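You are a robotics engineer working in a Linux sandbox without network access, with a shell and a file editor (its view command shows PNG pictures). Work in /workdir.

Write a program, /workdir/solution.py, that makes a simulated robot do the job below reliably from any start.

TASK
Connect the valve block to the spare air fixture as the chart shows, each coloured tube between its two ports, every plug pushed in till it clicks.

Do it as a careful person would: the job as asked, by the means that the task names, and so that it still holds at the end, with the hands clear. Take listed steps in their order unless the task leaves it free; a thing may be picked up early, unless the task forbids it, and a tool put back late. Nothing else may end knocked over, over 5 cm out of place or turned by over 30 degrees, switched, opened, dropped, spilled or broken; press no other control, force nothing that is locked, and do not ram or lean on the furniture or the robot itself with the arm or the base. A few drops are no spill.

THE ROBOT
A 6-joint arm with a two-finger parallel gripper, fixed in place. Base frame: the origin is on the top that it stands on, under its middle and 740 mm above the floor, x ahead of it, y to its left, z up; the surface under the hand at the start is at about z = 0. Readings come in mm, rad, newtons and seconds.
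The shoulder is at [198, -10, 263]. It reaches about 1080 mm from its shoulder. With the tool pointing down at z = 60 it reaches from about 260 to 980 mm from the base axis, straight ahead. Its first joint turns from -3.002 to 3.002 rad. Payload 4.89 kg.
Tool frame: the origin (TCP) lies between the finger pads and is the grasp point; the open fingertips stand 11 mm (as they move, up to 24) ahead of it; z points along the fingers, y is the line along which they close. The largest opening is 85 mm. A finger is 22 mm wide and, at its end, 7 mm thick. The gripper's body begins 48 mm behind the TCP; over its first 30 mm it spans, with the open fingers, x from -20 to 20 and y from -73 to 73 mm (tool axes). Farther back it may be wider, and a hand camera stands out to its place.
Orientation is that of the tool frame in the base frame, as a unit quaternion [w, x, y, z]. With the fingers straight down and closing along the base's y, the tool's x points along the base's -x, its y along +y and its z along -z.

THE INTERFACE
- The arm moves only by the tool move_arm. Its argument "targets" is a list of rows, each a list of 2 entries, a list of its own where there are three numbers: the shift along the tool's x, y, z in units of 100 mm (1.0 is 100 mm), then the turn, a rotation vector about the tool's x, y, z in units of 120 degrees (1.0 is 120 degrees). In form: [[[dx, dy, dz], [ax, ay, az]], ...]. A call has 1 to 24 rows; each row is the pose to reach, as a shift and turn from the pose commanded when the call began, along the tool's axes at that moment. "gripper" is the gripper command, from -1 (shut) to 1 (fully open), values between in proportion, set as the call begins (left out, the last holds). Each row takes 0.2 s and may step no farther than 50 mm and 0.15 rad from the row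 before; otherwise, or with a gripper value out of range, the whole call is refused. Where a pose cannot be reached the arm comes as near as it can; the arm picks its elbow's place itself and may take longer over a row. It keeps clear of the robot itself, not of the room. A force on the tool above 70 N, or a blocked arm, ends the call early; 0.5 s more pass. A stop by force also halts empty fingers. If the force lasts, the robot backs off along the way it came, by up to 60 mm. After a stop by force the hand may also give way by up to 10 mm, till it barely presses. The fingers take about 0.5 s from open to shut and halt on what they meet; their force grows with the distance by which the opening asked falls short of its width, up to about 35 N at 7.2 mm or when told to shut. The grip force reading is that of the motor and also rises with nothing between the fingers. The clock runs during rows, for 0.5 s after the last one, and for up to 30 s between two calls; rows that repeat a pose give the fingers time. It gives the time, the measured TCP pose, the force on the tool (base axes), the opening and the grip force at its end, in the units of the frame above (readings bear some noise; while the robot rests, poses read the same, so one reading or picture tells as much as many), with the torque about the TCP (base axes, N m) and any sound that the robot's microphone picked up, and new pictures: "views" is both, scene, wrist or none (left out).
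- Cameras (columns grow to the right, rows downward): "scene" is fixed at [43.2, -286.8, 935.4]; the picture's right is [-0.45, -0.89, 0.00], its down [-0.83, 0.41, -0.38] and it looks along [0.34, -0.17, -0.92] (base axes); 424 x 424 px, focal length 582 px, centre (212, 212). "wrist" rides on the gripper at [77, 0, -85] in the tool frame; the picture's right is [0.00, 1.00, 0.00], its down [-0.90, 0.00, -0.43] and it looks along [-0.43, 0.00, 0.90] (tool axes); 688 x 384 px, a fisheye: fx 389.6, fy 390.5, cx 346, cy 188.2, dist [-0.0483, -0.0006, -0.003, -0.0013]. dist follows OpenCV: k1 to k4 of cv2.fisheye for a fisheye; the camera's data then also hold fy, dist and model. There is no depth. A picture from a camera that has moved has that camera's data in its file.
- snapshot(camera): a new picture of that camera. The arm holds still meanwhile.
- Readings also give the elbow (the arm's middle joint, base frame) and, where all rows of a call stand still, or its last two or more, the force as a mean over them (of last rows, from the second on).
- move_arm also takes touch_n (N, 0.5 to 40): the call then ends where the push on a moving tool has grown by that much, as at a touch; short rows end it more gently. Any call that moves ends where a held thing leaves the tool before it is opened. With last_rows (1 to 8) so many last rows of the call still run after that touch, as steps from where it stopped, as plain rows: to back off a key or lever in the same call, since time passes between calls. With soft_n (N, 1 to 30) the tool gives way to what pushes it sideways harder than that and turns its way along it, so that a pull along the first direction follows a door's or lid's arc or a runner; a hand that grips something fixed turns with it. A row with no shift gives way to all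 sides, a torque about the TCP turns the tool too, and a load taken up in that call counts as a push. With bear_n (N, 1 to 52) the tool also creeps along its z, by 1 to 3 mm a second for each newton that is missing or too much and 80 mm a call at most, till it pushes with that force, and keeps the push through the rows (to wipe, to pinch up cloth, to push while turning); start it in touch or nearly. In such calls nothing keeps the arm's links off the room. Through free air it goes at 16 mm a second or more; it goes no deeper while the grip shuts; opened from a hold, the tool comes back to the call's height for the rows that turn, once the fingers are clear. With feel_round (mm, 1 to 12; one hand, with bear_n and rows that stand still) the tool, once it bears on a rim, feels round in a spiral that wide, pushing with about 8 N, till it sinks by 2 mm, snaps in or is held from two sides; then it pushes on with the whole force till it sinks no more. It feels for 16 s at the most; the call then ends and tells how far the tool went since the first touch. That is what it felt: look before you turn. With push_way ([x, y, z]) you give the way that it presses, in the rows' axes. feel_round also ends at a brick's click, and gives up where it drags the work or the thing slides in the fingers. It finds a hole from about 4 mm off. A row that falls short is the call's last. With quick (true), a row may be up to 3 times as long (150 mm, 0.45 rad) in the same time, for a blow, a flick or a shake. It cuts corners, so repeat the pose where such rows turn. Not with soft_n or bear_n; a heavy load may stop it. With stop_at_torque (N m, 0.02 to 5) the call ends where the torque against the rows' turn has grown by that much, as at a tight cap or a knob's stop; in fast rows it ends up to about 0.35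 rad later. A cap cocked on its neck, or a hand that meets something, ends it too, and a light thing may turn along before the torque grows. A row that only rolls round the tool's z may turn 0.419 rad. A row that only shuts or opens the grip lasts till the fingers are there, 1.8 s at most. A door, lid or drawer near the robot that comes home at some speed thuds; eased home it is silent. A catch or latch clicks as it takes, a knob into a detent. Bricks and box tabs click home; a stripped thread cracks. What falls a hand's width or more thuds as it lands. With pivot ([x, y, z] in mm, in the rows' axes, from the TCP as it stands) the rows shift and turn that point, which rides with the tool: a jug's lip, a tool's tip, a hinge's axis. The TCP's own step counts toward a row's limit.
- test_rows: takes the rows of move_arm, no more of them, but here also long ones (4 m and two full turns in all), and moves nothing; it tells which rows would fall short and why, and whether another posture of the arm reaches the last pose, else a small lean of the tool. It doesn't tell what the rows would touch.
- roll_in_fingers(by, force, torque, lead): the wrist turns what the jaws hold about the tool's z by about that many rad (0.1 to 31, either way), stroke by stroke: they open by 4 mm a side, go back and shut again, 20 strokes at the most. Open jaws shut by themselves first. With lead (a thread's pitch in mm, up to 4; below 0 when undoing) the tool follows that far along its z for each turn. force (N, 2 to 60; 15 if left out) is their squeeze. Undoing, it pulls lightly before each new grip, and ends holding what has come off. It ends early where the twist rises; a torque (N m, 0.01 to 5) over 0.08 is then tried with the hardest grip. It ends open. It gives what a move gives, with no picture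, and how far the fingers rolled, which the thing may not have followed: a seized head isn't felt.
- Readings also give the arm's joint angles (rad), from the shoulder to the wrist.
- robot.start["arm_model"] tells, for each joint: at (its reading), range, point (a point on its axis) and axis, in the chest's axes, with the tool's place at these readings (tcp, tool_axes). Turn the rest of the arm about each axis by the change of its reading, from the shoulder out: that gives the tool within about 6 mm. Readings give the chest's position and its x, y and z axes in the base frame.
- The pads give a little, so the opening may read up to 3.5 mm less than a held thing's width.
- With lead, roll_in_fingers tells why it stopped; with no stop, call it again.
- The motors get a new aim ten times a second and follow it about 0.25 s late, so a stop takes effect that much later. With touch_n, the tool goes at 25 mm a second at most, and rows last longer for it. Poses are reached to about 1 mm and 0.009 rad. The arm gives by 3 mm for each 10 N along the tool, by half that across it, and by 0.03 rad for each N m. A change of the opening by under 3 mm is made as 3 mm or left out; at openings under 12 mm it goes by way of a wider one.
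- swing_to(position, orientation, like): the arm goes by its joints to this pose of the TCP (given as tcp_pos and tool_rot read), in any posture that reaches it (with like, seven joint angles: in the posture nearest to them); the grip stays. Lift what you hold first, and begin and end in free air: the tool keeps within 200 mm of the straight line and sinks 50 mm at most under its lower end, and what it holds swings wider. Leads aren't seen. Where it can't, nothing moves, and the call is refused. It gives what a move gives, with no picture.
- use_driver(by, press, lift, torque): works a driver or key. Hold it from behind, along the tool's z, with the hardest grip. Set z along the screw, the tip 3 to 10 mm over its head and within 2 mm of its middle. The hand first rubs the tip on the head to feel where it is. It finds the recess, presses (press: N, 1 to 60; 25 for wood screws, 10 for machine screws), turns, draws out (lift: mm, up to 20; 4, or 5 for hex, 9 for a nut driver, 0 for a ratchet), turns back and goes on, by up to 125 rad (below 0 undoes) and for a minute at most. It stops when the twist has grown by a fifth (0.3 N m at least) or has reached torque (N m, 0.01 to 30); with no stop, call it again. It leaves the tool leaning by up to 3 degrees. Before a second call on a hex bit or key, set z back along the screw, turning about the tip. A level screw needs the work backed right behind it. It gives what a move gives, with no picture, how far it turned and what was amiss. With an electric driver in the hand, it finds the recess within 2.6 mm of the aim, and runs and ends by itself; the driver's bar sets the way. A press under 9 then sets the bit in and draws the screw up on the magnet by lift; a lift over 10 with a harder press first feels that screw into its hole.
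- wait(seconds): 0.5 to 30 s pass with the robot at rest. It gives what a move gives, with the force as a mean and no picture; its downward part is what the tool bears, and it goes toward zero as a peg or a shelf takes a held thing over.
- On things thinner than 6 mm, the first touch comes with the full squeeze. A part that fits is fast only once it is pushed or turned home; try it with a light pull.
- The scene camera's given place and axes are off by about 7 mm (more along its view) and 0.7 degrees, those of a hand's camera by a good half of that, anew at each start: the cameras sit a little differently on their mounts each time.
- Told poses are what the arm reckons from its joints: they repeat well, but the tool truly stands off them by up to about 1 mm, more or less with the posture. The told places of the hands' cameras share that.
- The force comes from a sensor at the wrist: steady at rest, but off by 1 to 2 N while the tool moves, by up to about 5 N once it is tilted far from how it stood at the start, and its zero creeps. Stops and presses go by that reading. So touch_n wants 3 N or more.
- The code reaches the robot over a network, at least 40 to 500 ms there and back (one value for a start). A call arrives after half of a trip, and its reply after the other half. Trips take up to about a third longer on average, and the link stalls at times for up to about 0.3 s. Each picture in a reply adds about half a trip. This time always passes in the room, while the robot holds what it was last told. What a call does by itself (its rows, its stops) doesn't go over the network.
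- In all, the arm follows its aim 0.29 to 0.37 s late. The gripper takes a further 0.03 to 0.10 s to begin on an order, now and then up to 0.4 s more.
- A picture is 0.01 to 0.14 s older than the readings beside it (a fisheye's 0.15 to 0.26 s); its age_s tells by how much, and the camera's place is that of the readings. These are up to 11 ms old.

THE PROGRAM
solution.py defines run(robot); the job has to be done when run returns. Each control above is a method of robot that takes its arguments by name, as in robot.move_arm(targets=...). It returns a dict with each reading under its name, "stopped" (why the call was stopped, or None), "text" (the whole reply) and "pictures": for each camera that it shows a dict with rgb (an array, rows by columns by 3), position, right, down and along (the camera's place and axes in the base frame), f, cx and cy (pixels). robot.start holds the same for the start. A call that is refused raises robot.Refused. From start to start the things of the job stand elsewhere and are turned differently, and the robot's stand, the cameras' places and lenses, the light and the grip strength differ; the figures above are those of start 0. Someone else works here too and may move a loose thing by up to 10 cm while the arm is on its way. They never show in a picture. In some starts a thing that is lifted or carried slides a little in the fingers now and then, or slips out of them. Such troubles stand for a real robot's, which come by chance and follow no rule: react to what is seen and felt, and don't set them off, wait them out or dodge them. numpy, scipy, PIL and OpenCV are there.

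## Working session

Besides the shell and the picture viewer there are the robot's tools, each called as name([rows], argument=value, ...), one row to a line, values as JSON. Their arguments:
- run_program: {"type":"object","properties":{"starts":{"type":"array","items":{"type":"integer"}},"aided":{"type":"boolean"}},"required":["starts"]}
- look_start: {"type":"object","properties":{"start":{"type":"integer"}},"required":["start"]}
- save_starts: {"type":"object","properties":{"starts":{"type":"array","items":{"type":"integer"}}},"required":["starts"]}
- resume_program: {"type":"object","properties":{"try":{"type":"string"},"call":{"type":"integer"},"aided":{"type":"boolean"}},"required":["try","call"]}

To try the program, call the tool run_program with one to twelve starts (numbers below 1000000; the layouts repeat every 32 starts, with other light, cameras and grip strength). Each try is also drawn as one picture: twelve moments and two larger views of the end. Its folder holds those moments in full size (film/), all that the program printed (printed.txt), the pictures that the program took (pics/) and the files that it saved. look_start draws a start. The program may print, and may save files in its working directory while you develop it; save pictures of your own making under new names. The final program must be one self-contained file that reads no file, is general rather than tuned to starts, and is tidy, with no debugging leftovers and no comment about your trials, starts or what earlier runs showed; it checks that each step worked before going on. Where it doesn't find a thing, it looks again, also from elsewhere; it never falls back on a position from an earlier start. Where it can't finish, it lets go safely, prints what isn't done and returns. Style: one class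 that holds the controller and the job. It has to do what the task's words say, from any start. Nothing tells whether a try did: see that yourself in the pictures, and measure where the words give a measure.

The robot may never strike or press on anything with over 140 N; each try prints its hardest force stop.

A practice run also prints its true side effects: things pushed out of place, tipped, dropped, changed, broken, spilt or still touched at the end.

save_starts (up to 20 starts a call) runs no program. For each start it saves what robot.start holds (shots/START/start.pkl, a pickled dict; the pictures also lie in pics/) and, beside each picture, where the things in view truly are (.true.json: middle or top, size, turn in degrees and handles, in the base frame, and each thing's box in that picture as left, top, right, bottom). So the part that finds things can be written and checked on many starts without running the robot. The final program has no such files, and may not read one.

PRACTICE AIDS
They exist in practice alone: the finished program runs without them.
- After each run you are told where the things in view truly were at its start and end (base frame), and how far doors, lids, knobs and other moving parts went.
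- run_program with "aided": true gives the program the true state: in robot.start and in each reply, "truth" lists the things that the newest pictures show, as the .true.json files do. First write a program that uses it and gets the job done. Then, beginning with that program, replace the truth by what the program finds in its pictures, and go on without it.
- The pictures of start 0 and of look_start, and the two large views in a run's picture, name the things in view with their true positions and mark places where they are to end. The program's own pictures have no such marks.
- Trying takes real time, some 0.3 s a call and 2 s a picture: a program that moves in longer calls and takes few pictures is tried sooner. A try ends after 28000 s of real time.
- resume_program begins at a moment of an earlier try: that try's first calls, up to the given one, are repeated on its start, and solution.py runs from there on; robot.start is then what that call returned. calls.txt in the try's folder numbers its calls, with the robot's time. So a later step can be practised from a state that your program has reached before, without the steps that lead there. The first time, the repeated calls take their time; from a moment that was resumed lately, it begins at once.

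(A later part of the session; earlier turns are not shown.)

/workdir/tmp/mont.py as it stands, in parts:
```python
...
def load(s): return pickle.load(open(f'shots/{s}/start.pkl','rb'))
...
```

View /workdir/tmp/scene0.png

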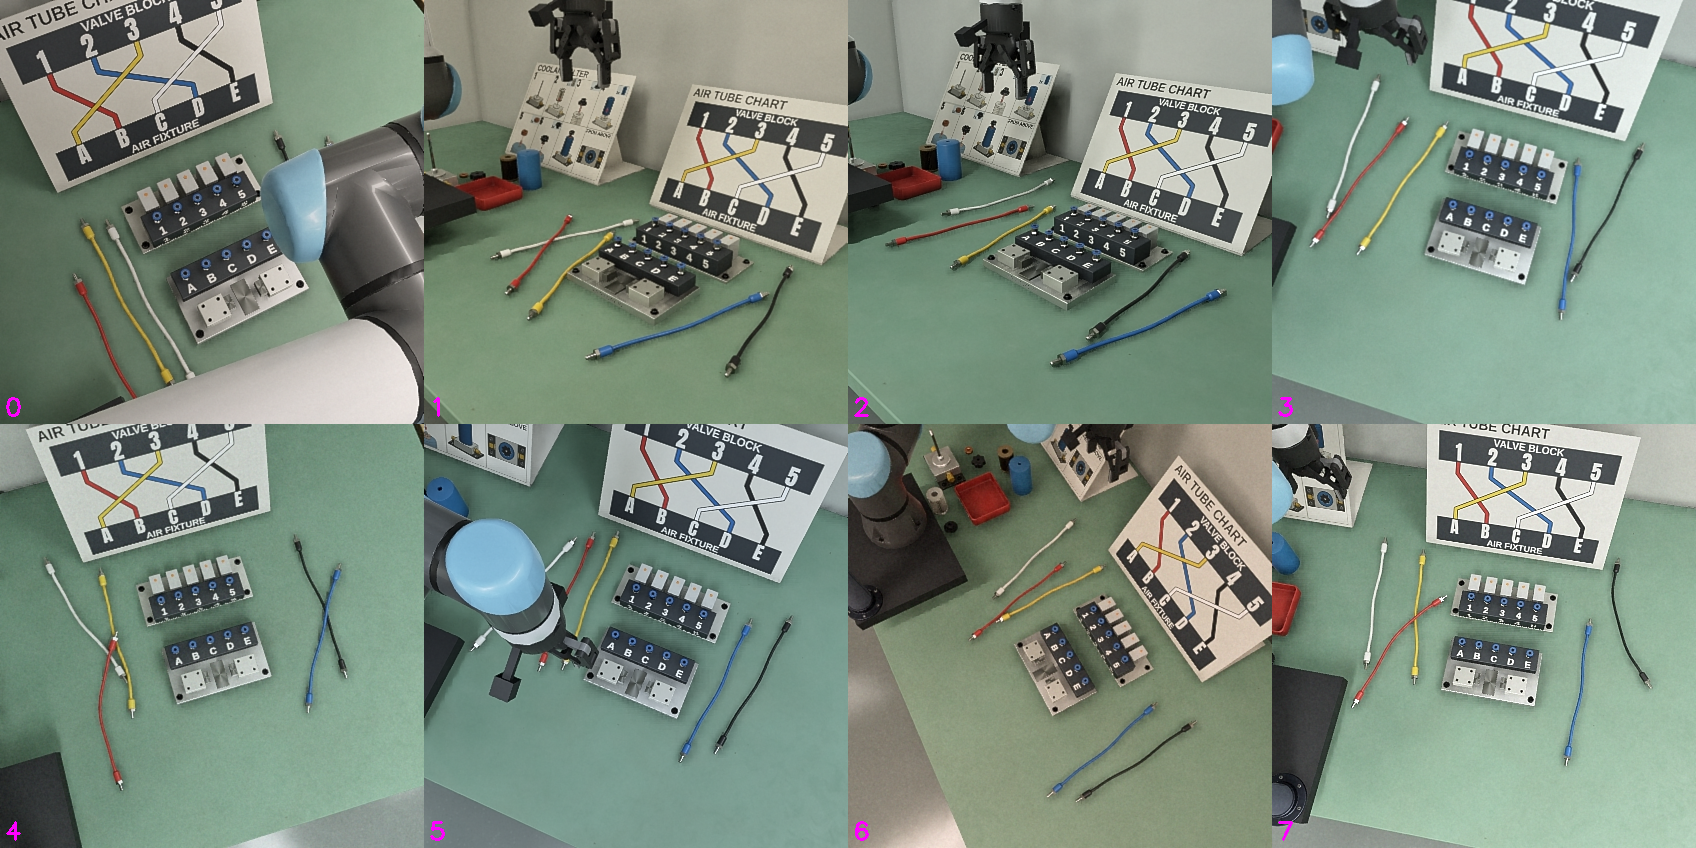

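View /workdir/tmp/wrist0.png

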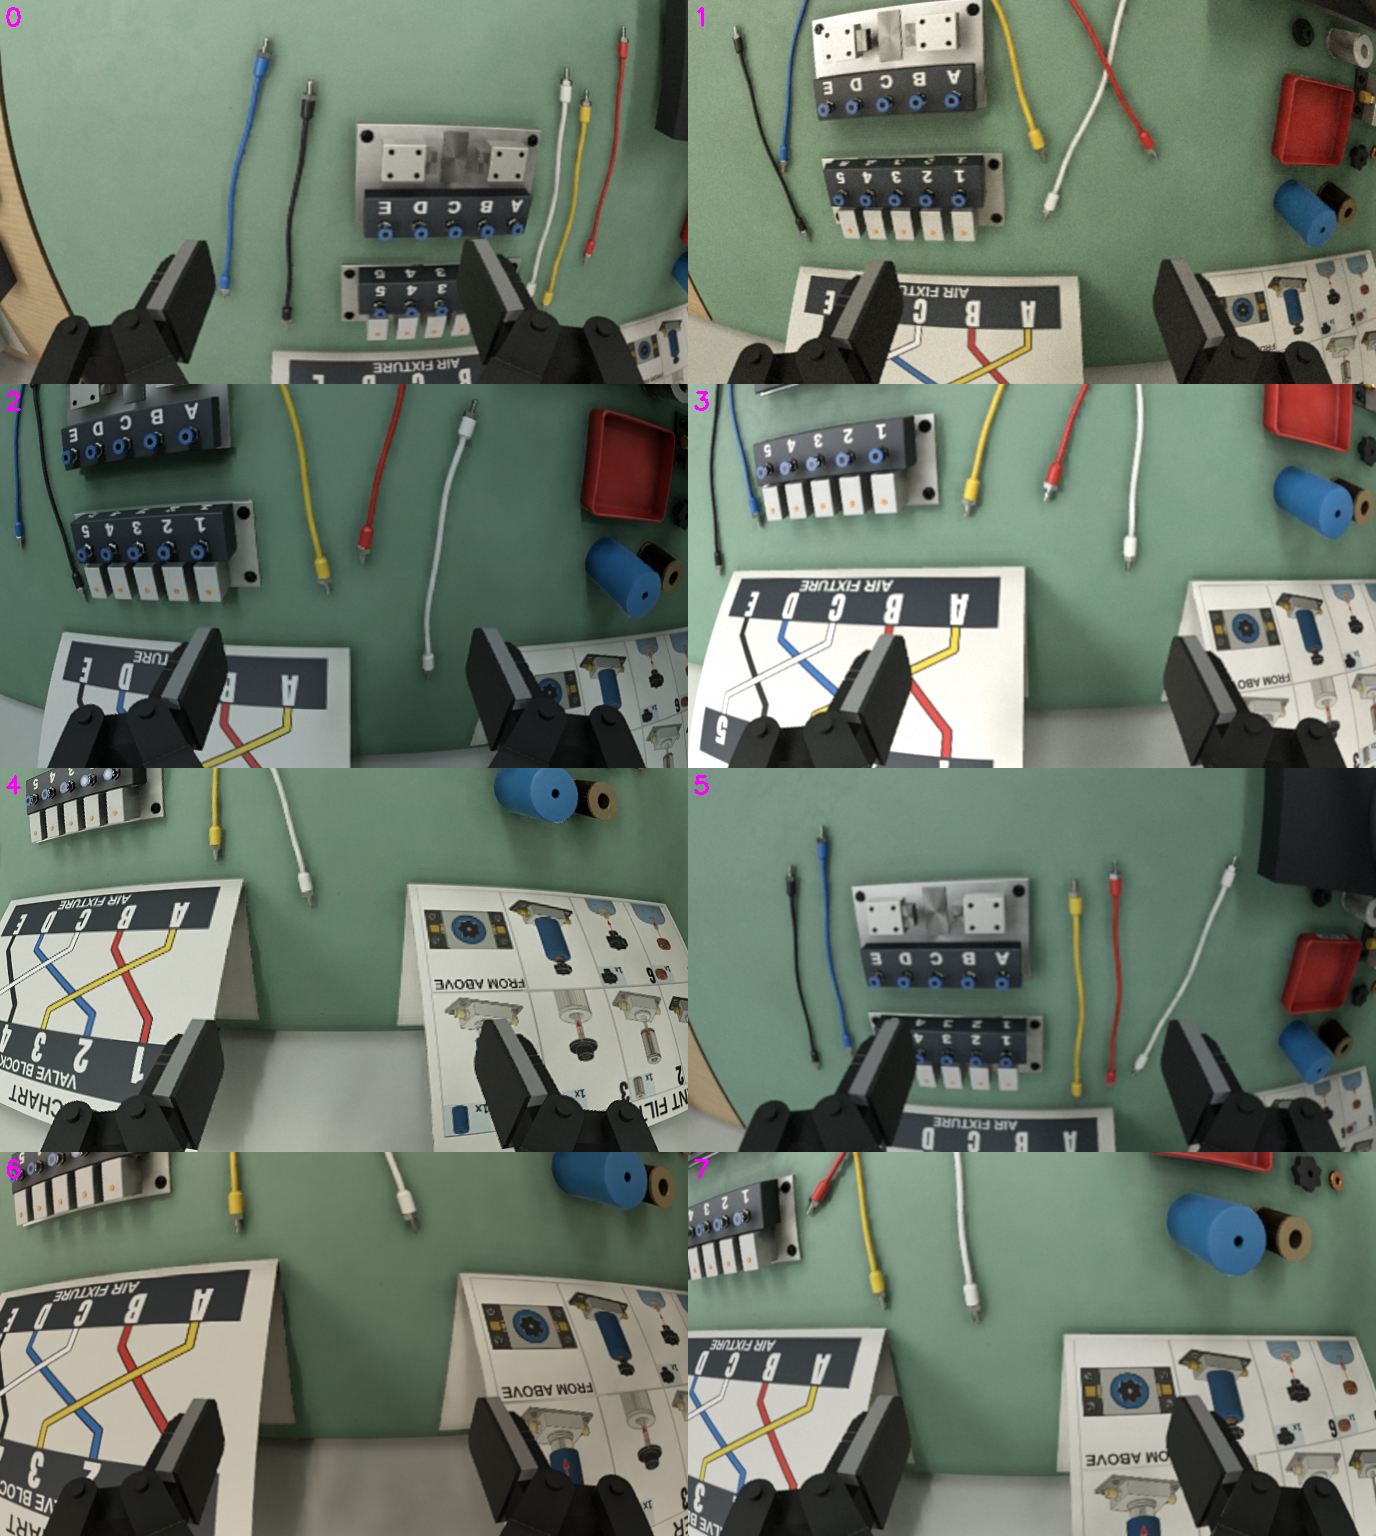

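View /workdir/tmp/scene1.png

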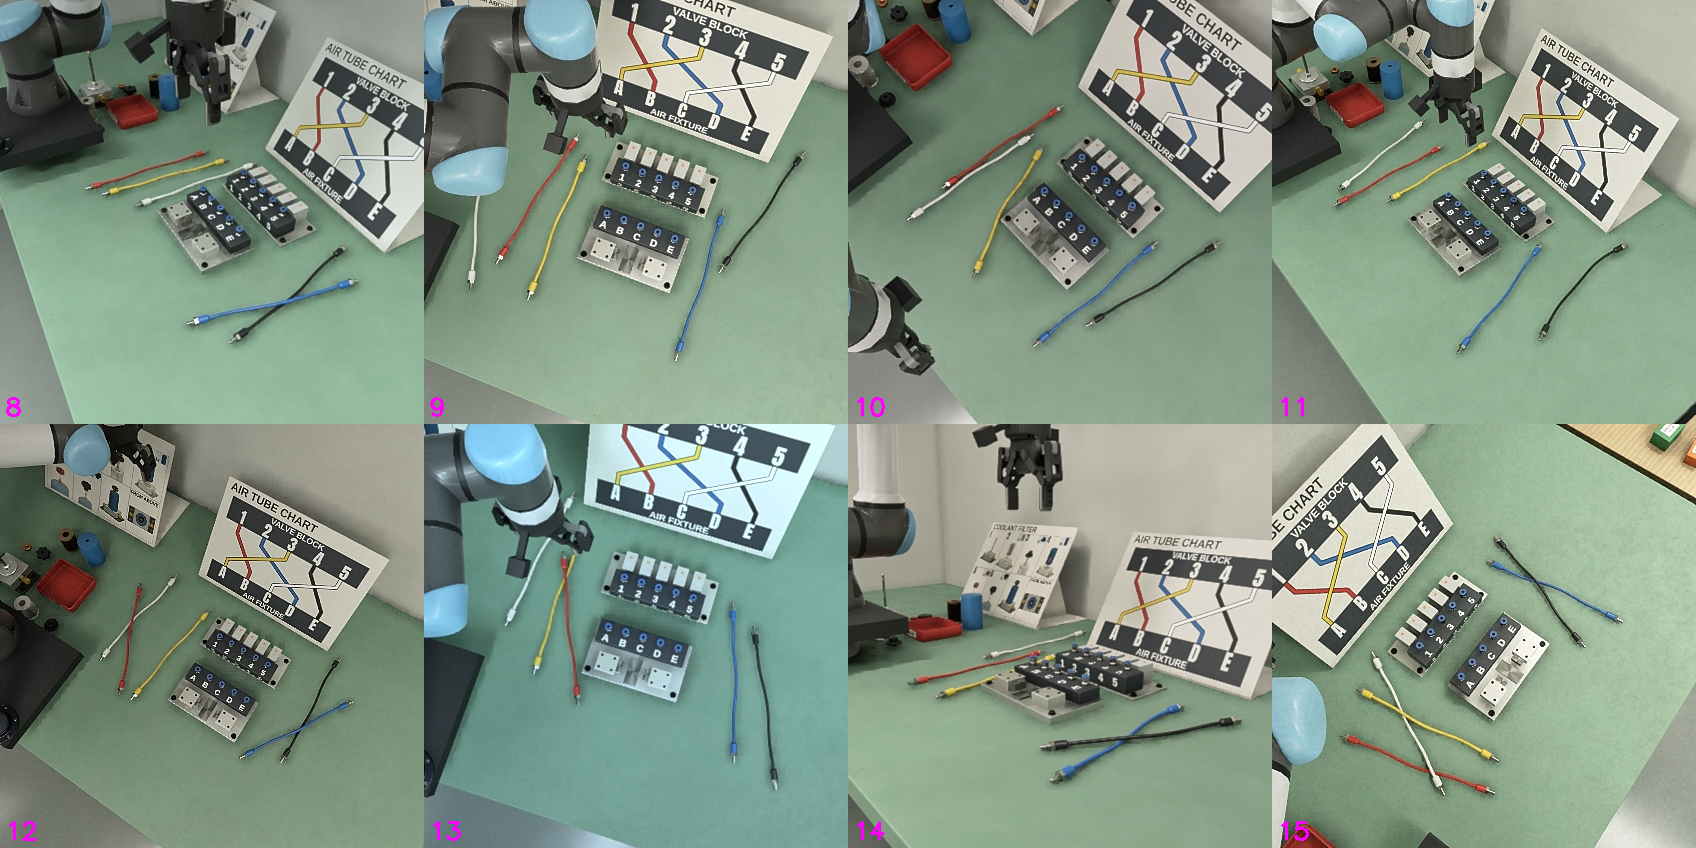

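View /workdir/tmp/scene2.png

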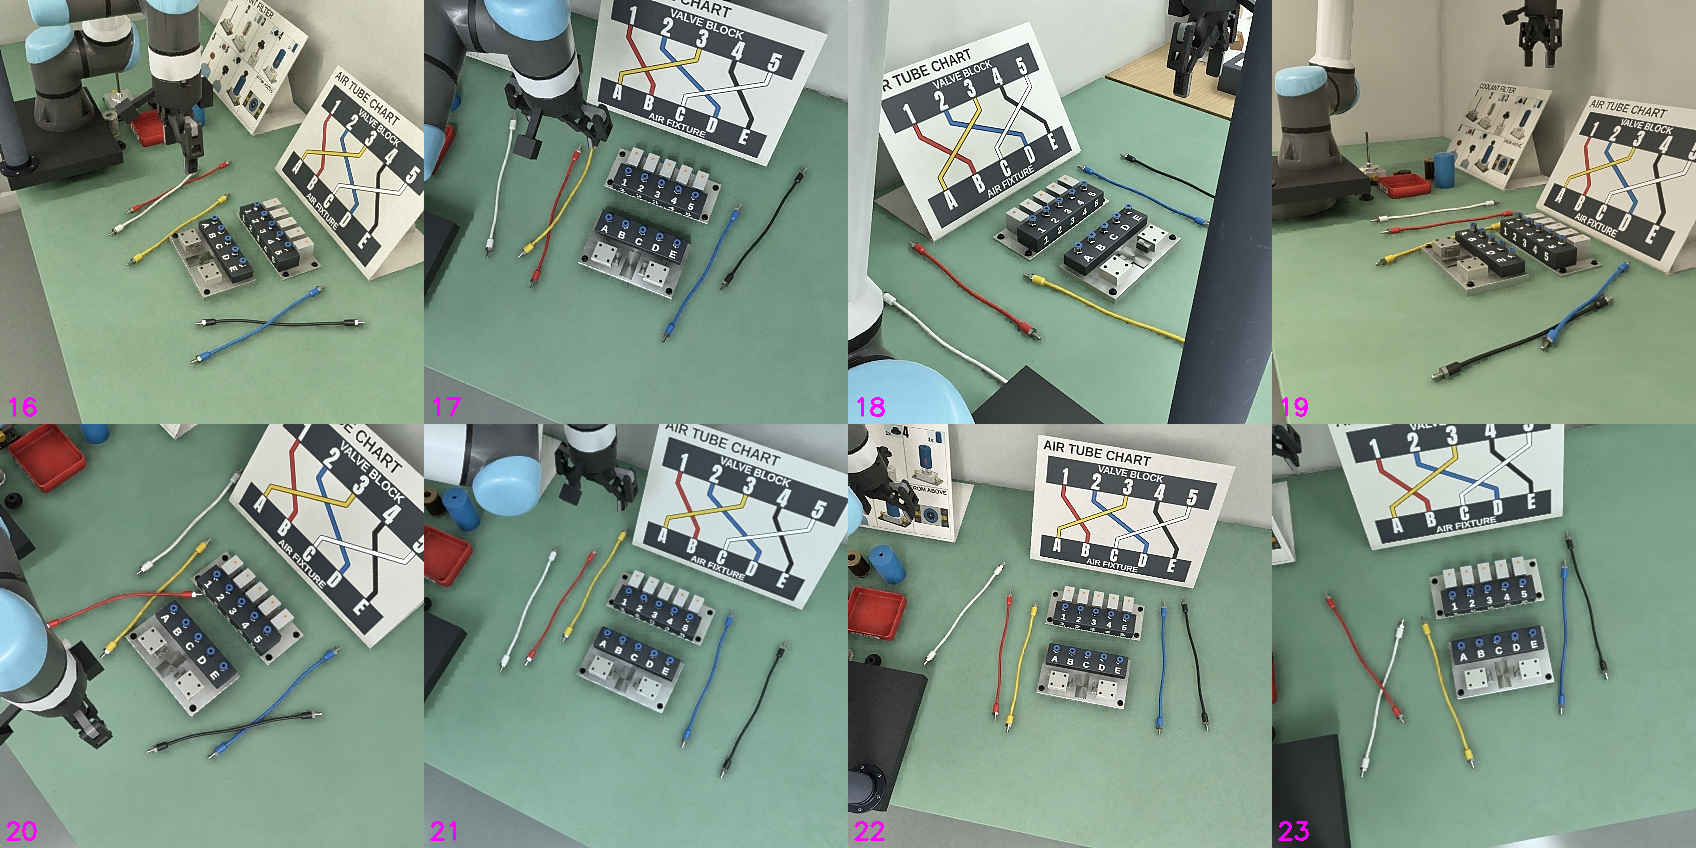

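View /workdir/tmp/scene3.png

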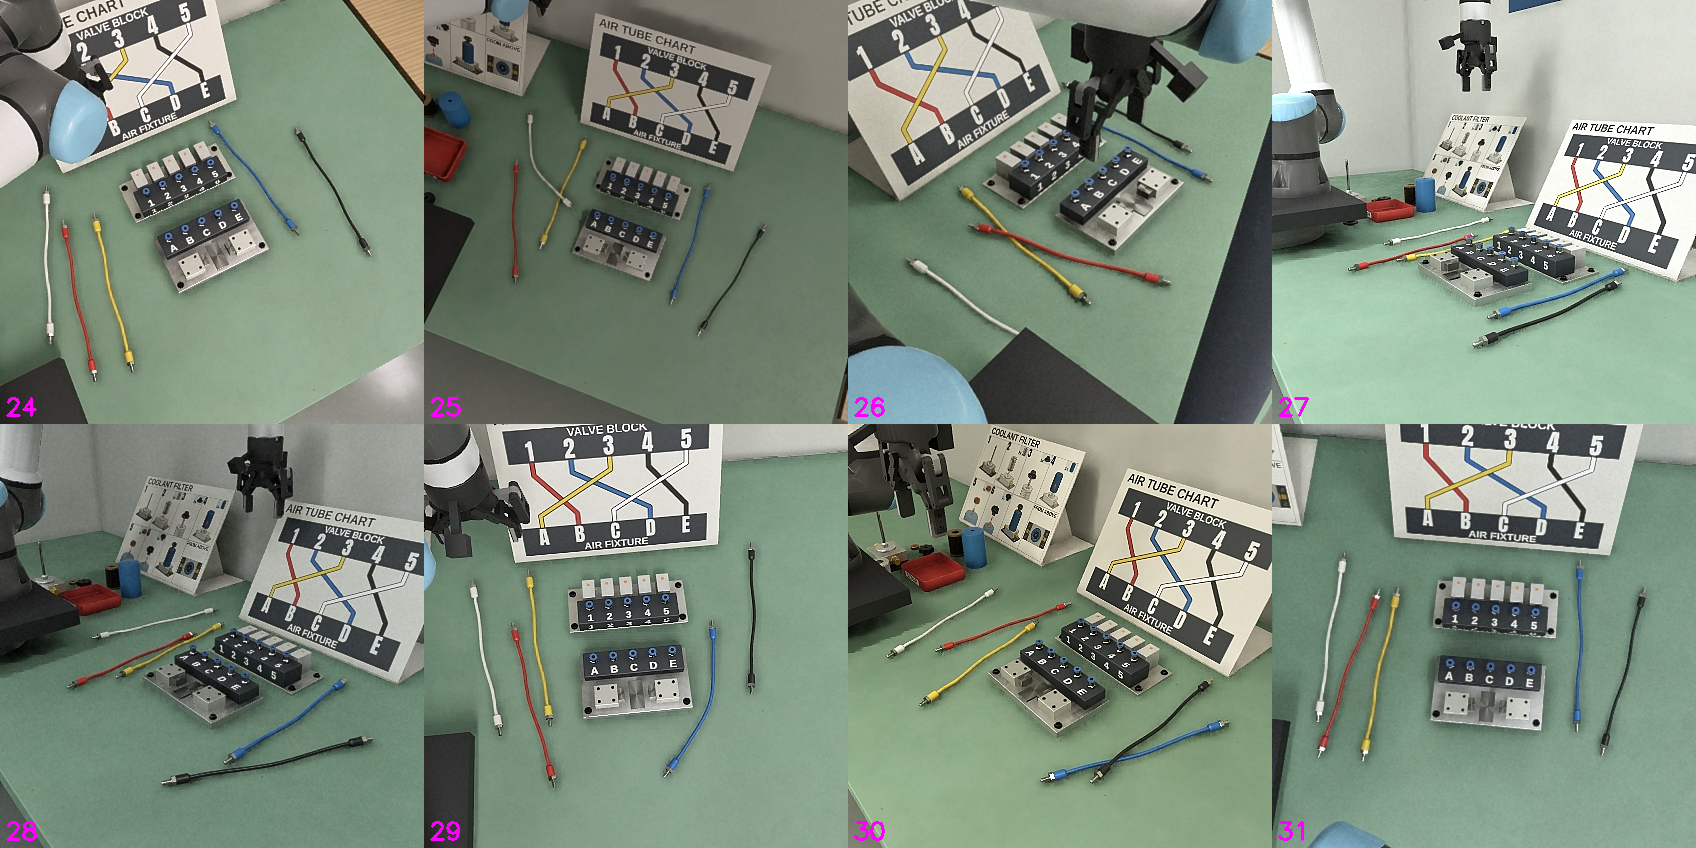

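```bash
cd /workdir && cat > tmp/lay.py <<'E'
import json, numpy as np
names=set()
for s in range(32):
    T={}
    for c in ['scene','wrist']:
        for t in json.load(open(f'shots/{s}/pics/000_{c}.true.json'))['things']:
            names.add(t['name'])
            if 'plug' in t['name']:
                T.setdefault(t['name'],set()).add(tuple(int(v) for v in t['centre'])+(int(t['tilt']),))
    print(s,' '.join(f"{k[:3]}{sorted(v)}".replace(' ','') for k,v in sorted(T.items())))
print(names)
E
python3 tmp/lay.py
cat > solution.py <<'E'
import numpy as np, json
from scipy.spatial.transform import Rotation as Rot

def q2R(q): return Rot.from_quat([q[1],q[2],q[3],q[0]]).as_matrix()
class C:
    def __init__(s, robot):
        s.r=robot; s.last=robot.start
        s.p=np.array(robot.start['tcp_pos'],float); s.R=q2R(robot.start['tool_rot'])
    def go(s,p,R=None,step=40,astep=0.13,**kw):
        R=s.R if R is None else R
        p=np.array(p,float)
        while True:
            d=s.R.T@(p-s.p); rv=Rot.from_matrix(s.R.T@R).as_rotvec()
            n=max(1,int(np.ceil(max(np.linalg.norm(d)/step,np.linalg.norm(rv)/astep))))
            m=min(n,24)
            rows=[[list(d*(i/n)/100),list(rv*(i/n)/np.radians(120))] for i in range(1,m+1)]
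            k=dict(kw)
            if m<n: k.pop('views',None)
            o=s.r.move_arm(targets=rows,**k); s.last=o
            s.p=s.p+s.R@d*(m/n); s.R=s.R@Rot.from_rotvec(rv*m/n).as_matrix()
            if o['stopped']: print('STOP',o['stopped']); break
            if m==n: break
        return o
def down(yaw,tilt=0):
    R0=np.array([[-1,0,0],[0,1,0],[0,0,-1.]])
    return Rot.from_euler('z',yaw,degrees=True).as_matrix()@Rot.from_euler('y',tilt,degrees=True).as_matrix()@R0
def run(robot):
    c=C(robot)
    print(robot.start.keys())
    print(json.dumps(robot.start.get('truth'))[:600])
    for p,R in [([300,-470,300],down(0,25)),([300,-470,200],down(0,25)),([330,-470,120],down(0,25)),([400,-470,120],down(0,25)),([330,-470,120],down(0,0)),([280,-470,120],down(0,-35)),([380,-470,250],down(0,-25)),([380,-280,80],down(0,0))]:
        o=c.go(p,R)
        o2=robot.snapshot(camera='wrist')
        print(o['text'])
    print(o2.keys()); print(o2['text'])
    print(json.dumps(o2.get('truth')))
    o=robot.test_rows(targets=[[[0,0,1],[0,0,0]],[[0,0,1],[0,0,1.5]]])
    print(o)
E
```

```text
0 bla[(157,-592,6,90),(441,-634,6,90)] blu[(113,-635,6,90),(391,-711,6,90)] red[(65,-232,6,90),(352,-215,6,90)] whi[(128,-315,6,90),(416,-299,6,90)] yel[(149,-283,6,90),(436,-262,6,90)]
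1 bla[(177,-782,6,90),(459,-723,6,90)] blu[(77,-633,6,90),(350,-725,6,90)] red[(93,-406,6,90),(342,-261,6,88)] whi[(145,-294,6,90),(421,-376,6,90)] yel[(76,-490,6,90),(344,-388,6,90)]
2 bla[(163,-714,6,90),(450,-683,6,90)] blu[(92,-721,6,90),(372,-788,6,90)] red[(117,-267,6,90),(401,-321,6,90)] whi[(271,-223,6,90),(557,-240,6,90)] yel[(151,-416,6,90),(434,-361,6,90)]
3 bla[(231,-732,6,90),(512,-795,6,90)] blu[(156,-724,6,90),(442,-683,6,90)] red[(149,-234,6,90),(426,-314,6,90)] whi[(213,-238,6,90),(501,-229,6,90)] yel[(162,-325,6,90),(441,-396,6,90)]
4 bla[(153,-791,6,90),(440,-788,6,90)] blu[(107,-701,6,90),(353,-850,6,87)] red[(69,-296,6,90),(342,-357,12,92)] whi[(270,-354,6,90),(542,-262,6,90)] yel[(198,-356,6,90),(485,-365,6,90)]
5 bla[(166,-739,6,90),(451,-785,6,90)] blu[(125,-682,6,90),(412,-710,6,90)] red[(180,-353,6,90),(467,-331,6,90)] whi[(164,-214,6,90),(441,-294,6,90)] yel[(201,-395,6,90),(489,-379,6,90)]
6 bla[(156,-779,6,90),(444,-765,6,90)] blu[(106,-739,6,90),(390,-688,6,90)] red[(106,-326,6,90),(385,-256,6,90)] whi[(205,-250,6,90),(476,-153,6,90)] yel[(186,-318,6,90),(474,-311,6,90)]
7 bla[(279,-823,6,90),(545,-738,6,90)] blu[(92,-676,6,90),(380,-689,6,90)] red[(129,-224,6,90),(384,-348,7,86)] whi[(215,-222,6,90),(501,-189,6,90)] yel[(201,-333,6,90),(486,-286,6,90)]
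8 bla[(168,-792,6,90),(449,-730,6,90)] blu[(124,-732,6,90),(404,-800,6,90)] red[(88,-287,6,90),(376,-295,6,90)] whi[(165,-400,6,90),(453,-402,6,90)] yel[(115,-326,6,90),(402,-352,6,90)]
9 bla[(273,-730,6,90),(550,-809,6,90)] blu[(80,-700,6,90),(368,-692,6,90)] red[(130,-297,6,90),(414,-342,6,90)] whi[(63,-262,6,90),(335,-168,6,90)] yel[(86,-383,6,90),(374,-378,6,90)]
10 bla[(178,-725,6,90),(459,-786,6,90)] blu[(77,-680,6,90),(364,-699,6,90)] red[(154,-307,6,90),(440,-336,6,90)] whi[(57,-313,6,90),(344,-343,6,90)] yel[(76,-491,6,90),(343,-386,6,90)]
11 bla[(231,-855,6,90),(511,-807,6,90)] blu[(88,-778,6,90),(363,-693,6,90)] red[(89,-297,6,90),(377,-292,6,90)] whi[(118,-258,6,90),(397,-184,6,90)] yel[(193,-364,6,90),(481,-355,6,90)]
12 bla[(219,-765,6,90),(507,-765,6,90)] blu[(172,-685,6,90),(416,-838,6,90)] red[(141,-322,6,90),(399,-196,6,87)] whi[(190,-231,6,90),(475,-259,6,90)] yel[(148,-365,6,90),(435,-396,6,90)]
13 bla[(95,-823,6,90),(360,-712,6,90)] blu[(119,-733,6,90),(397,-655,6,90)] red[(134,-401,6,90),(397,-283,6,86)] whi[(245,-215,6,90),(530,-253,6,90)] yel[(167,-302,6,90),(455,-300,6,90)]
14 bla[(136,-708,6,88),(400,-821,6,90)] blu[(93,-775,6,90),(377,-735,6,90)] red[(106,-341,6,90),(394,-340,6,90)] whi[(301,-291,6,90),(588,-270,6,90)] yel[(114,-434,6,90),(398,-386,6,90)]
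15 bla[(135,-690,6,90),(408,-780,6,89)] blu[(102,-778,6,90),(385,-728,6,90)] red[(115,-330,6,90),(391,-247,6,90)] whi[(191,-283,7,87),(454,-402,7,90)] yel[(145,-386,6,90),(428,-335,6,87)]
16 bla[(162,-699,6,90),(425,-815,6,90)] blu[(121,-770,6,90),(403,-715,6,90)] red[(133,-322,6,90),(411,-246,6,90)] whi[(76,-375,6,90),(330,-240,7,86)] yel[(87,-482,6,90),(352,-370,6,90)]
17 bla[(252,-735,6,90),(529,-812,6,90)] blu[(116,-660,6,90),(400,-709,6,90)] red[(118,-377,6,90),(403,-347,6,90)] whi[(143,-264,6,90),(420,-186,6,90)] yel[(164,-335,7,86),(445,-370,6,90)]
18 bla[(133,-809,6,90),(421,-817,6,90)] blu[(174,-720,6,90),(462,-717,6,90)] red[(241,-314,6,90),(529,-320,6,90)] whi[(180,-227,6,90),(468,-212,6,90)] yel[(33,-455,6,90),(316,-400,6,90)]
19 bla[(71,-811,6,90),(356,-769,6,90)] blu[(218,-816,7,86),(475,-686,6,90)] red[(160,-317,6,90),(448,-336,6,90)] whi[(160,-234,6,90),(448,-247,6,90)] yel[(102,-462,6,90),(380,-398,6,90)]
20 bla[(97,-648,6,90),(352,-782,6,89)] blu[(176,-722,6,90),(464,-722,6,90)] red[(81,-330,6,90),(334,-457,6,88)] whi[(295,-352,6,90),(580,-308,6,90)] yel[(138,-443,6,90),(421,-389,6,90)]
21 bla[(133,-803,6,90),(420,-826,6,90)] blu[(154,-709,6,90),(442,-696,6,90)] red[(170,-335,6,90),(458,-343,6,90)] whi[(136,-291,6,90),(422,-259,6,90)] yel[(252,-383,6,90),(540,-385,6,90)]
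22 bla[(189,-828,6,90),(467,-756,6,90)] blu[(160,-729,6,90),(447,-708,6,90)] red[(120,-365,6,90),(405,-329,6,90)] whi[(214,-180,6,90),(482,-286,6,90)] yel[(101,-400,6,90),(389,-396,6,90)]
23 bla[(185,-751,6,90),(473,-739,6,90)] blu[(132,-650,6,90),(412,-716,6,90)] red[(169,-324,7,85),(435,-213,6,90)] whi[(81,-241,6,90),(347,-353,6,90)] yel[(60,-451,6,90),(345,-404,6,90)]
24 bla[(96,-822,6,90),(384,-836,6,90)] blu[(199,-713,6,90),(485,-675,6,90)] red[(122,-244,6,90),(406,-294,6,90)] whi[(221,-196,6,90),(494,-286,6,90)] yel[(105,-311,6,90),(390,-356,6,90)]
25 bla[(119,-798,6,90),(400,-861,6,90)] blu[(166,-710,6,90),(454,-700,6,90)] red[(80,-339,6,90),(343,-221,6,90)] whi[(293,-391,7,86),(487,-196,6,90)] yel[(180,-367,6,90),(468,-358,6,90)]
26 bla[(235,-735,6,90),(522,-759,6,90)] blu[(167,-687,6,90),(455,-695,6,90)] red[(103,-445,6,90),(375,-353,7,86)] whi[(107,-254,6,90),(395,-239,6,90)] yel[(172,-351,6,90),(456,-397,6,90)]
27 bla[(130,-696,6,90),(417,-670,6,90)] blu[(190,-644,6,90),(478,-635,6,90)] red[(85,-332,6,90),(369,-290,6,90)] whi[(200,-224,6,90),(486,-188,6,90)] yel[(181,-341,6,90),(467,-313,6,90)]
28 bla[(65,-656,6,90),(330,-770,6,90)] blu[(158,-672,6,90),(445,-647,6,90)] red[(80,-327,6,90),(367,-299,6,90)] whi[(213,-171,6,90),(497,-219,6,90)] yel[(166,-353,6,90),(449,-302,6,90)]
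29 bla[(216,-711,6,90),(499,-762,6,90)] blu[(77,-541,6,90),(332,-655,6,90)] red[(83,-334,6,90),(365,-273,6,90)] whi[(183,-242,6,90),(467,-192,6,90)] yel[(192,-333,6,90),(479,-304,6,90)]
30 bla[(181,-744,7,86),(468,-721,6,90)] blu[(126,-704,6,90),(398,-797,6,90)] red[(161,-314,6,90),(447,-346,6,90)] whi[(80,-264,6,90),(357,-187,6,90)] yel[(65,-433,6,90),(345,-365,6,90)]
31 bla[(165,-760,6,90),(447,-820,6,90)] blu[(204,-709,6,90),(492,-699,6,90)] red[(116,-258,6,90),(398,-316,6,90)] whi[(178,-243,6,90),(466,-242,6,90)] yel[(117,-335,6,90),(405,-354,6,90)]
{'red air tube', 'filter bowl', 'white air tube', 'blue air tube', 'red plug', 'leaflet', 'black air tube', 'tube chart', 'blue plug', 'white plug', 'yellow plug', 'black plug', 'element retainer', 'yellow air tube'}
```

run_program(starts=[0], aided=true)

```text
start 0: the program ran to its end; ended at 23 s after 17 calls; force stops 0; side effects: none; picture: runs/004_start0/film.png
truly, at the start (base frame, mm): red air tube middle [209.0, -222.0, 4.0]; red plug middle [352.0, -215.0, 6.0], turned -87.0 degrees; red plug middle [65.0, -232.0, 6.0], turned -87.0 degrees; blue air tube middle [251.0, -675.0, 4.0]; blue plug middle [391.0, -711.0, 6.0], turned -105.0 degrees; blue plug middle [113.0, -635.0, 6.0], turned -105.0 degrees; yellow air tube middle [293.0, -270.0, 4.0]; yellow plug middle [436.0, -262.0, 6.0], turned -86.0 degrees; yellow plug middle [149.0, -283.0, 6.0], turned -86.0 degrees; black air tube middle [299.0, -615.0, 4.0]; black plug middle [441.0, -634.0, 6.0], turned -99.0 degrees; black plug middle [157.0, -592.0, 6.0], turned -99.0 degrees; white air tube middle [272.0, -305.0, 4.0]; white plug middle [416.0, -299.0, 6.0], turned -87.0 degrees; white plug middle [128.0, -315.0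, 6.0], turned -87.0 degrees
truly, at the end (base frame, mm): red air tube middle [209.0, -222.0, 4.0]; red plug middle [352.0, -215.0, 6.0], turned -87.0 degrees; blue air tube middle [251.0, -675.0, 4.0]; blue plug middle [391.0, -711.0, 6.0], turned -105.0 degrees; blue plug middle [113.0, -635.0, 6.0], turned -105.0 degrees; yellow air tube middle [293.0, -270.0, 4.0]; yellow plug middle [436.0, -262.0, 6.0], turned -86.0 degrees; yellow plug middle [149.0, -283.0, 6.0], turned -86.0 degrees; black air tube middle [299.0, -615.0, 4.0]; black plug middle [441.0, -634.0, 6.0], turned -99.0 degrees; black plug middle [157.0, -592.0, 6.0], turned -99.0 degrees; white air tube middle [272.0, -305.0, 4.0]; white plug middle [416.0, -299.0, 6.0], turned -87.0 degrees; white plug middle [128.0, -315.0, 6.0], turned -87.0 degrees; tube chart middle [613.0, -453.0, 133.0], turned -91.0 degrees; filter bowl middle [415.0, 75.0, 47.0], turned -90.0 degrees
oot_top_z": [0.0, 30.0]}, {"name": "clogged filter element", "centre": [410.0, 160.0, 32.0], "size": [44.0, 44.0, 64.0], "yaw": -90.0, "tilt": 0, "foot_top_z": [0.0, 64.0]}]
{'stopped': None, 'text': 'every row is in reach', 'every row is in reach': '', 'truth': [{'name': 'red air tube', 'centre': [209.0, -222.0, 4.0], 'corners': [[84.0, -231.0, 6.0], [333.0, -216.0, 6.0], [333.0, -216.0, 6.0], [84.0, -231.0, 6.0]], 'top_z': 6.0}, {'name': 'red plug', 'centre': [352.0, -215.0, 6.0], 'size': [14.0, 12.0, 40.0], 'yaw': -87.0, 'tilt': 90, 'foot_top_z': [0.0, 12.0]}, {'name': 'blue plug', 'centre': [391.0, -711.0, 6.0], 'size': [14.0, 12.0, 40.0], 'yaw': -105.0, 'tilt': 90, 'foot_top_z': [0.0, 12.0]}, {'name': 'yellow air tube', 'centre': [293.0, -270.0, 4.0], 'corners': [[168.0, -281.0, 6.0], [417.0, -263.0, 6.0], [417.0, -263.0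, 6.0], [168.0, -281.0, 6.0]], 'top_z': 6.0}, {'name': 'yellow plug', 'centre': [436.0, -262.0, 6.0], 'size': [14.0, 12.0, 40.0], 'yaw': -86.0, 'tilt': 90, 'foot_top_z': [0.0, 12.0]}, {'name': 'yellow plug', 'centre': [149.0, -283.0, 6.0], 'size': [14.0, 12.0, 40.0], 'yaw': -86.0, 'tilt': 90, 'foot_top_z': [0.0, 12.0]}, {'name': 'black air tube', 'centre': [299.0, -615.0, 4.0], 'corners': [[423.0, -632.0, 6.0], [423.0, -632.0, 6.0], [175.0, -594.0, 6.0], [175.0, -594.0, 6.0]], 'top_z': 6.0}, {'name': 'black plug', 'centre': [441.0, -634.0, 6.0], 'size': [14.0, 12.0, 40.0], 'yaw': -99.0, 'tilt': 90, 'foot_top_z': [0.0, 12.0]}, {'name': 'white air tube', 'centre': [272.0, -305.0, 4.0], 'corners': [[147.0, -314.0, 6.0], [397.0, -300.0, 6.0], [397.0, -300.0, 6.0], [147.0, -314.0, 6.0]], 'top_z': 6.0}, {'name': 'white plug', 'centre': [416.0, -299.0, 6.0], 'size': [14.0, 12.0, 40.0], 'yaw': -87.0, 'tilt': 90, 'foot_top_z': [0.0, 12.0]}, {'name': 'white plug', 'centre': [128.0, -315.0, 6.0], 'size': [14.0, 12.0, 40.0], 'yaw': -87.0, 'tilt': 90, 'foot_top_z': [0.0, 12.0]}, {'name': 'tube chart', 'centre': [613.0, -453.0, 133.0], 'size': [420.0, 193.0, 265.0], 'yaw': -91.0, 'tilt': 0, 'foot_top_z': [0.0, 265.0]}, {'name': 'filter bowl', 'centre': [415.0, 75.0, 47.0], 'size': [58.0, 58.0, 94.0], 'yaw': -90.0, 'tilt': 0, 'foot_top_z': [0.0, 94.0]}, {'name': 'scrap tray', 'centre': [295.0, 82.0, 15.0], 'size': [130.0, 115.0, 30.0], 'yaw': -90.0, 'tilt': 0, 'foot_top_z': [0.0, 30.0]}, {'name': 'clogged filter element', 'centre': [410.0, 160.0, 32.0], 'size': [44.0, 44.0, 64.0], 'yaw': -90.0, 'tilt': 0, 'foot_top_z': [0.0, 64.0]}], 'pictures': {}}
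```

```bash
cd /workdir; ls runs/004_start0 runs/004_start0/pics; cat runs/004_start0/calls.txt | cut -c1-200; head -c 2500 runs/004_start0/printed.txt; cat > tmp/m.py <<'E'
import sys, numpy as np, cv2
from PIL import Image
# usage: m.py out cols scale files...
out=sys.argv[1]; cols=int(sys.argv[2]); sc=float(sys.argv[3]); fs=sys.argv[4:]
ims=[]
for f in fs:
    im=np.array(Image.open(f).convert('RGB'))
    if sc!=1: im=cv2.resize(im,None,fx=sc,fy=sc,interpolation=cv2.INTER_CUBIC if sc>1 else cv2.INTER_AREA)
    cv2.putText(im,f.split('/')[-1][:-4],(3,14),0,0.5,(255,0,255),1)
    ims.append(im)
H=max(i.shape[0] for i in ims); W=max(i.shape[1] for i in ims)
rows=(len(ims)+cols-1)//cols
M=np.zeros((rows*H,cols*W,3),np.uint8)
for k,i in enumerate(ims):
    M[k//cols*H:k//cols*H+i.shape[0],k%cols*W:k%cols*W+i.shape[1]]=i
Image.fromarray(M).save(out)
E
python3 tmp/m.py tmp/a.png 2 1 $(ls runs/004_start0/pics/*wrist.png | tail -8)
```

```text
runs/004_start0:
calls.txt
film
film.png
pics
printed.txt
solution.py

runs/004_start0/pics:
000_scene.json
000_scene.png
000_wrist.json
000_wrist.png
002_wrist.json
002_wrist.png
004_wrist.json
004_wrist.png
007_wrist.json
007_wrist.png
009_wrist.json
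009_wrist.png
012_wrist.json
012_wrist.png
014_wrist.json
014_wrist.png
017_wrist.json
017_wrist.png
019_wrist.json
019_wrist.png
1 2.1 s move_arm
2 2.6 s snapshot
3 4.5 s move_arm
4 5.2 s snapshot
5 7.2 s move_arm
6 7.7 s snapshot
7 9.4 s move_arm
8 9.9 s snapshot
9 12.1 s move_arm
10 12.6 s snapshot
11 15.0 s move_arm
12 15.5 s snapshot
13 17.9 s move_arm
14 18.4 s snapshot
15 21.1 s move_arm
16 21.7 s snapshot
17 22.4 s test_rows
dict_keys(['stopped', 'text', 'time', 'tcp_pos', 'tool_rot', 'force', 'wrist_torque', 'finger_gap', 'finger_force', 'joint angles', 'elbow', 'chest position', 'chest axes', 'truth', 'pictures', 'arm_model'])
[{"name": "red air tube", "centre": [209.0, -222.0, 4.0], "corners": [[84.0, -231.0, 6.0], [333.0, -216.0, 6.0], [333.0, -216.0, 6.0], [84.0, -231.0, 6.0]], "top_z": 6.0}, {"name": "red plug", "centre": [352.0, -215.0, 6.0], "size": [14.0, 12.0, 40.0], "yaw": -87.0, "tilt": 90, "foot_top_z": [0.0, 12.0]}, {"name": "red plug", "centre": [65.0, -232.0, 6.0], "size": [14.0, 12.0, 40.0], "yaw": -87.0, "tilt": 90, "foot_top_z": [0.0, 12.0]}, {"name": "blue air tube", "centre": [251.0, -675.0, 4.0], "corners": [[372.0, -706.0, 6.0], [372.0, -706.0, 6.0], [131.0, -640.0, 6.0], [131.0, -640.0, 6.0]], 
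time: 2.1
tcp_pos: [300.3, -470.2, 300.1]
tool_rot: [-0.216, -0.001, 0.976, 0.001]
force: [-0.2, -0.2, 1.1]
wrist_torque: [0.0, -0.1, -0.01]
finger_gap: 85.3
finger_force: 0.0
joint angles: [-1.173, 0.241, 0.0, 1.691, 1.752, 1.97, -1.138]
elbow: [106.1, -90.9, 676.0]
joints allow a turn about the tool's z of: [4.189, -1.92]
chest position: [0.1, 0.0, 263.1]
chest axes: [[1.0, 0.0001, 0.0], [-0.0001, 1.0, 0.0], [0.0, 0.0, 1.0]]
time: 4.5
tcp_pos: [300.3, -470.7, 199.9]
tool_rot: [-0.216, 0.0, 0.976, 0.002]
force: [0.7, -0.8, 1.5]
wrist_torque: [0.07, 0.0, -0.05]
finger_gap: 85.3
finger_force: 0.1
joint angles: [-1.175, 0.354, 0.0, 1.827, 2.0, 1.97, -1.138]
elbow: [122.9, -133.0, 661.9]
joints allow a turn about the tool's z of: [4.189, -1.92]
chest position: [0.1, 0.0, 263.1]
chest axes: [[1.0, 0.0, 0.0], [0.0, 1.0, 0.0], [0.0, 0.0, 1.0]]
time: 7.2
tcp_pos: [329.7, -469.8, 120.4]
tool_rot: [-0.216, 0.0, 0.976, 0.001]
force: [0.0, 0.1, 1.2]
wrist_torque: [-0.05, -0.07, 0.0]
finger_gap: 85.3
finger_force: 0.1
joint angles: [-1.126, 0.51, 0.0, 1.838, 2.147, 1.962, -1.087]
elbow: [155.0, -184.0, 633.8]
joints allow a turn about the tool's z of: [4.014, -1.92]
chest position: [0.1, 0.0, 263.1]
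chest axes: [[1.0, 0.0, 0.0], [0.0, 1.0, 0.0], [0.0, 0.0, 1.0]]
time: 9.4
tcp_pos: [400.1, -469.7, 119.5]
tool_rot: [-0.217, -0.001, 0.976, 0.001]
force: [-0.2, -0.2, 1.3]
wrist_torque: [-0.03, -0.09, -0.04]
finger_gap: 85.3
finger_force: 0.0
joint angles: [-1.025, 0.588, 0.0, 1.686, 2.035, 1.941, -0.981]
elbow: [189.0, -198.2, 616.0]
joints allow a turn about the tool's z of: [4.014, -2.094]
chest position: [0.1, 0.0, 263.1]
chest axes: [[1.0, 0.0001, 0.0], [-0.0001, 1.0, 0.0], 
```

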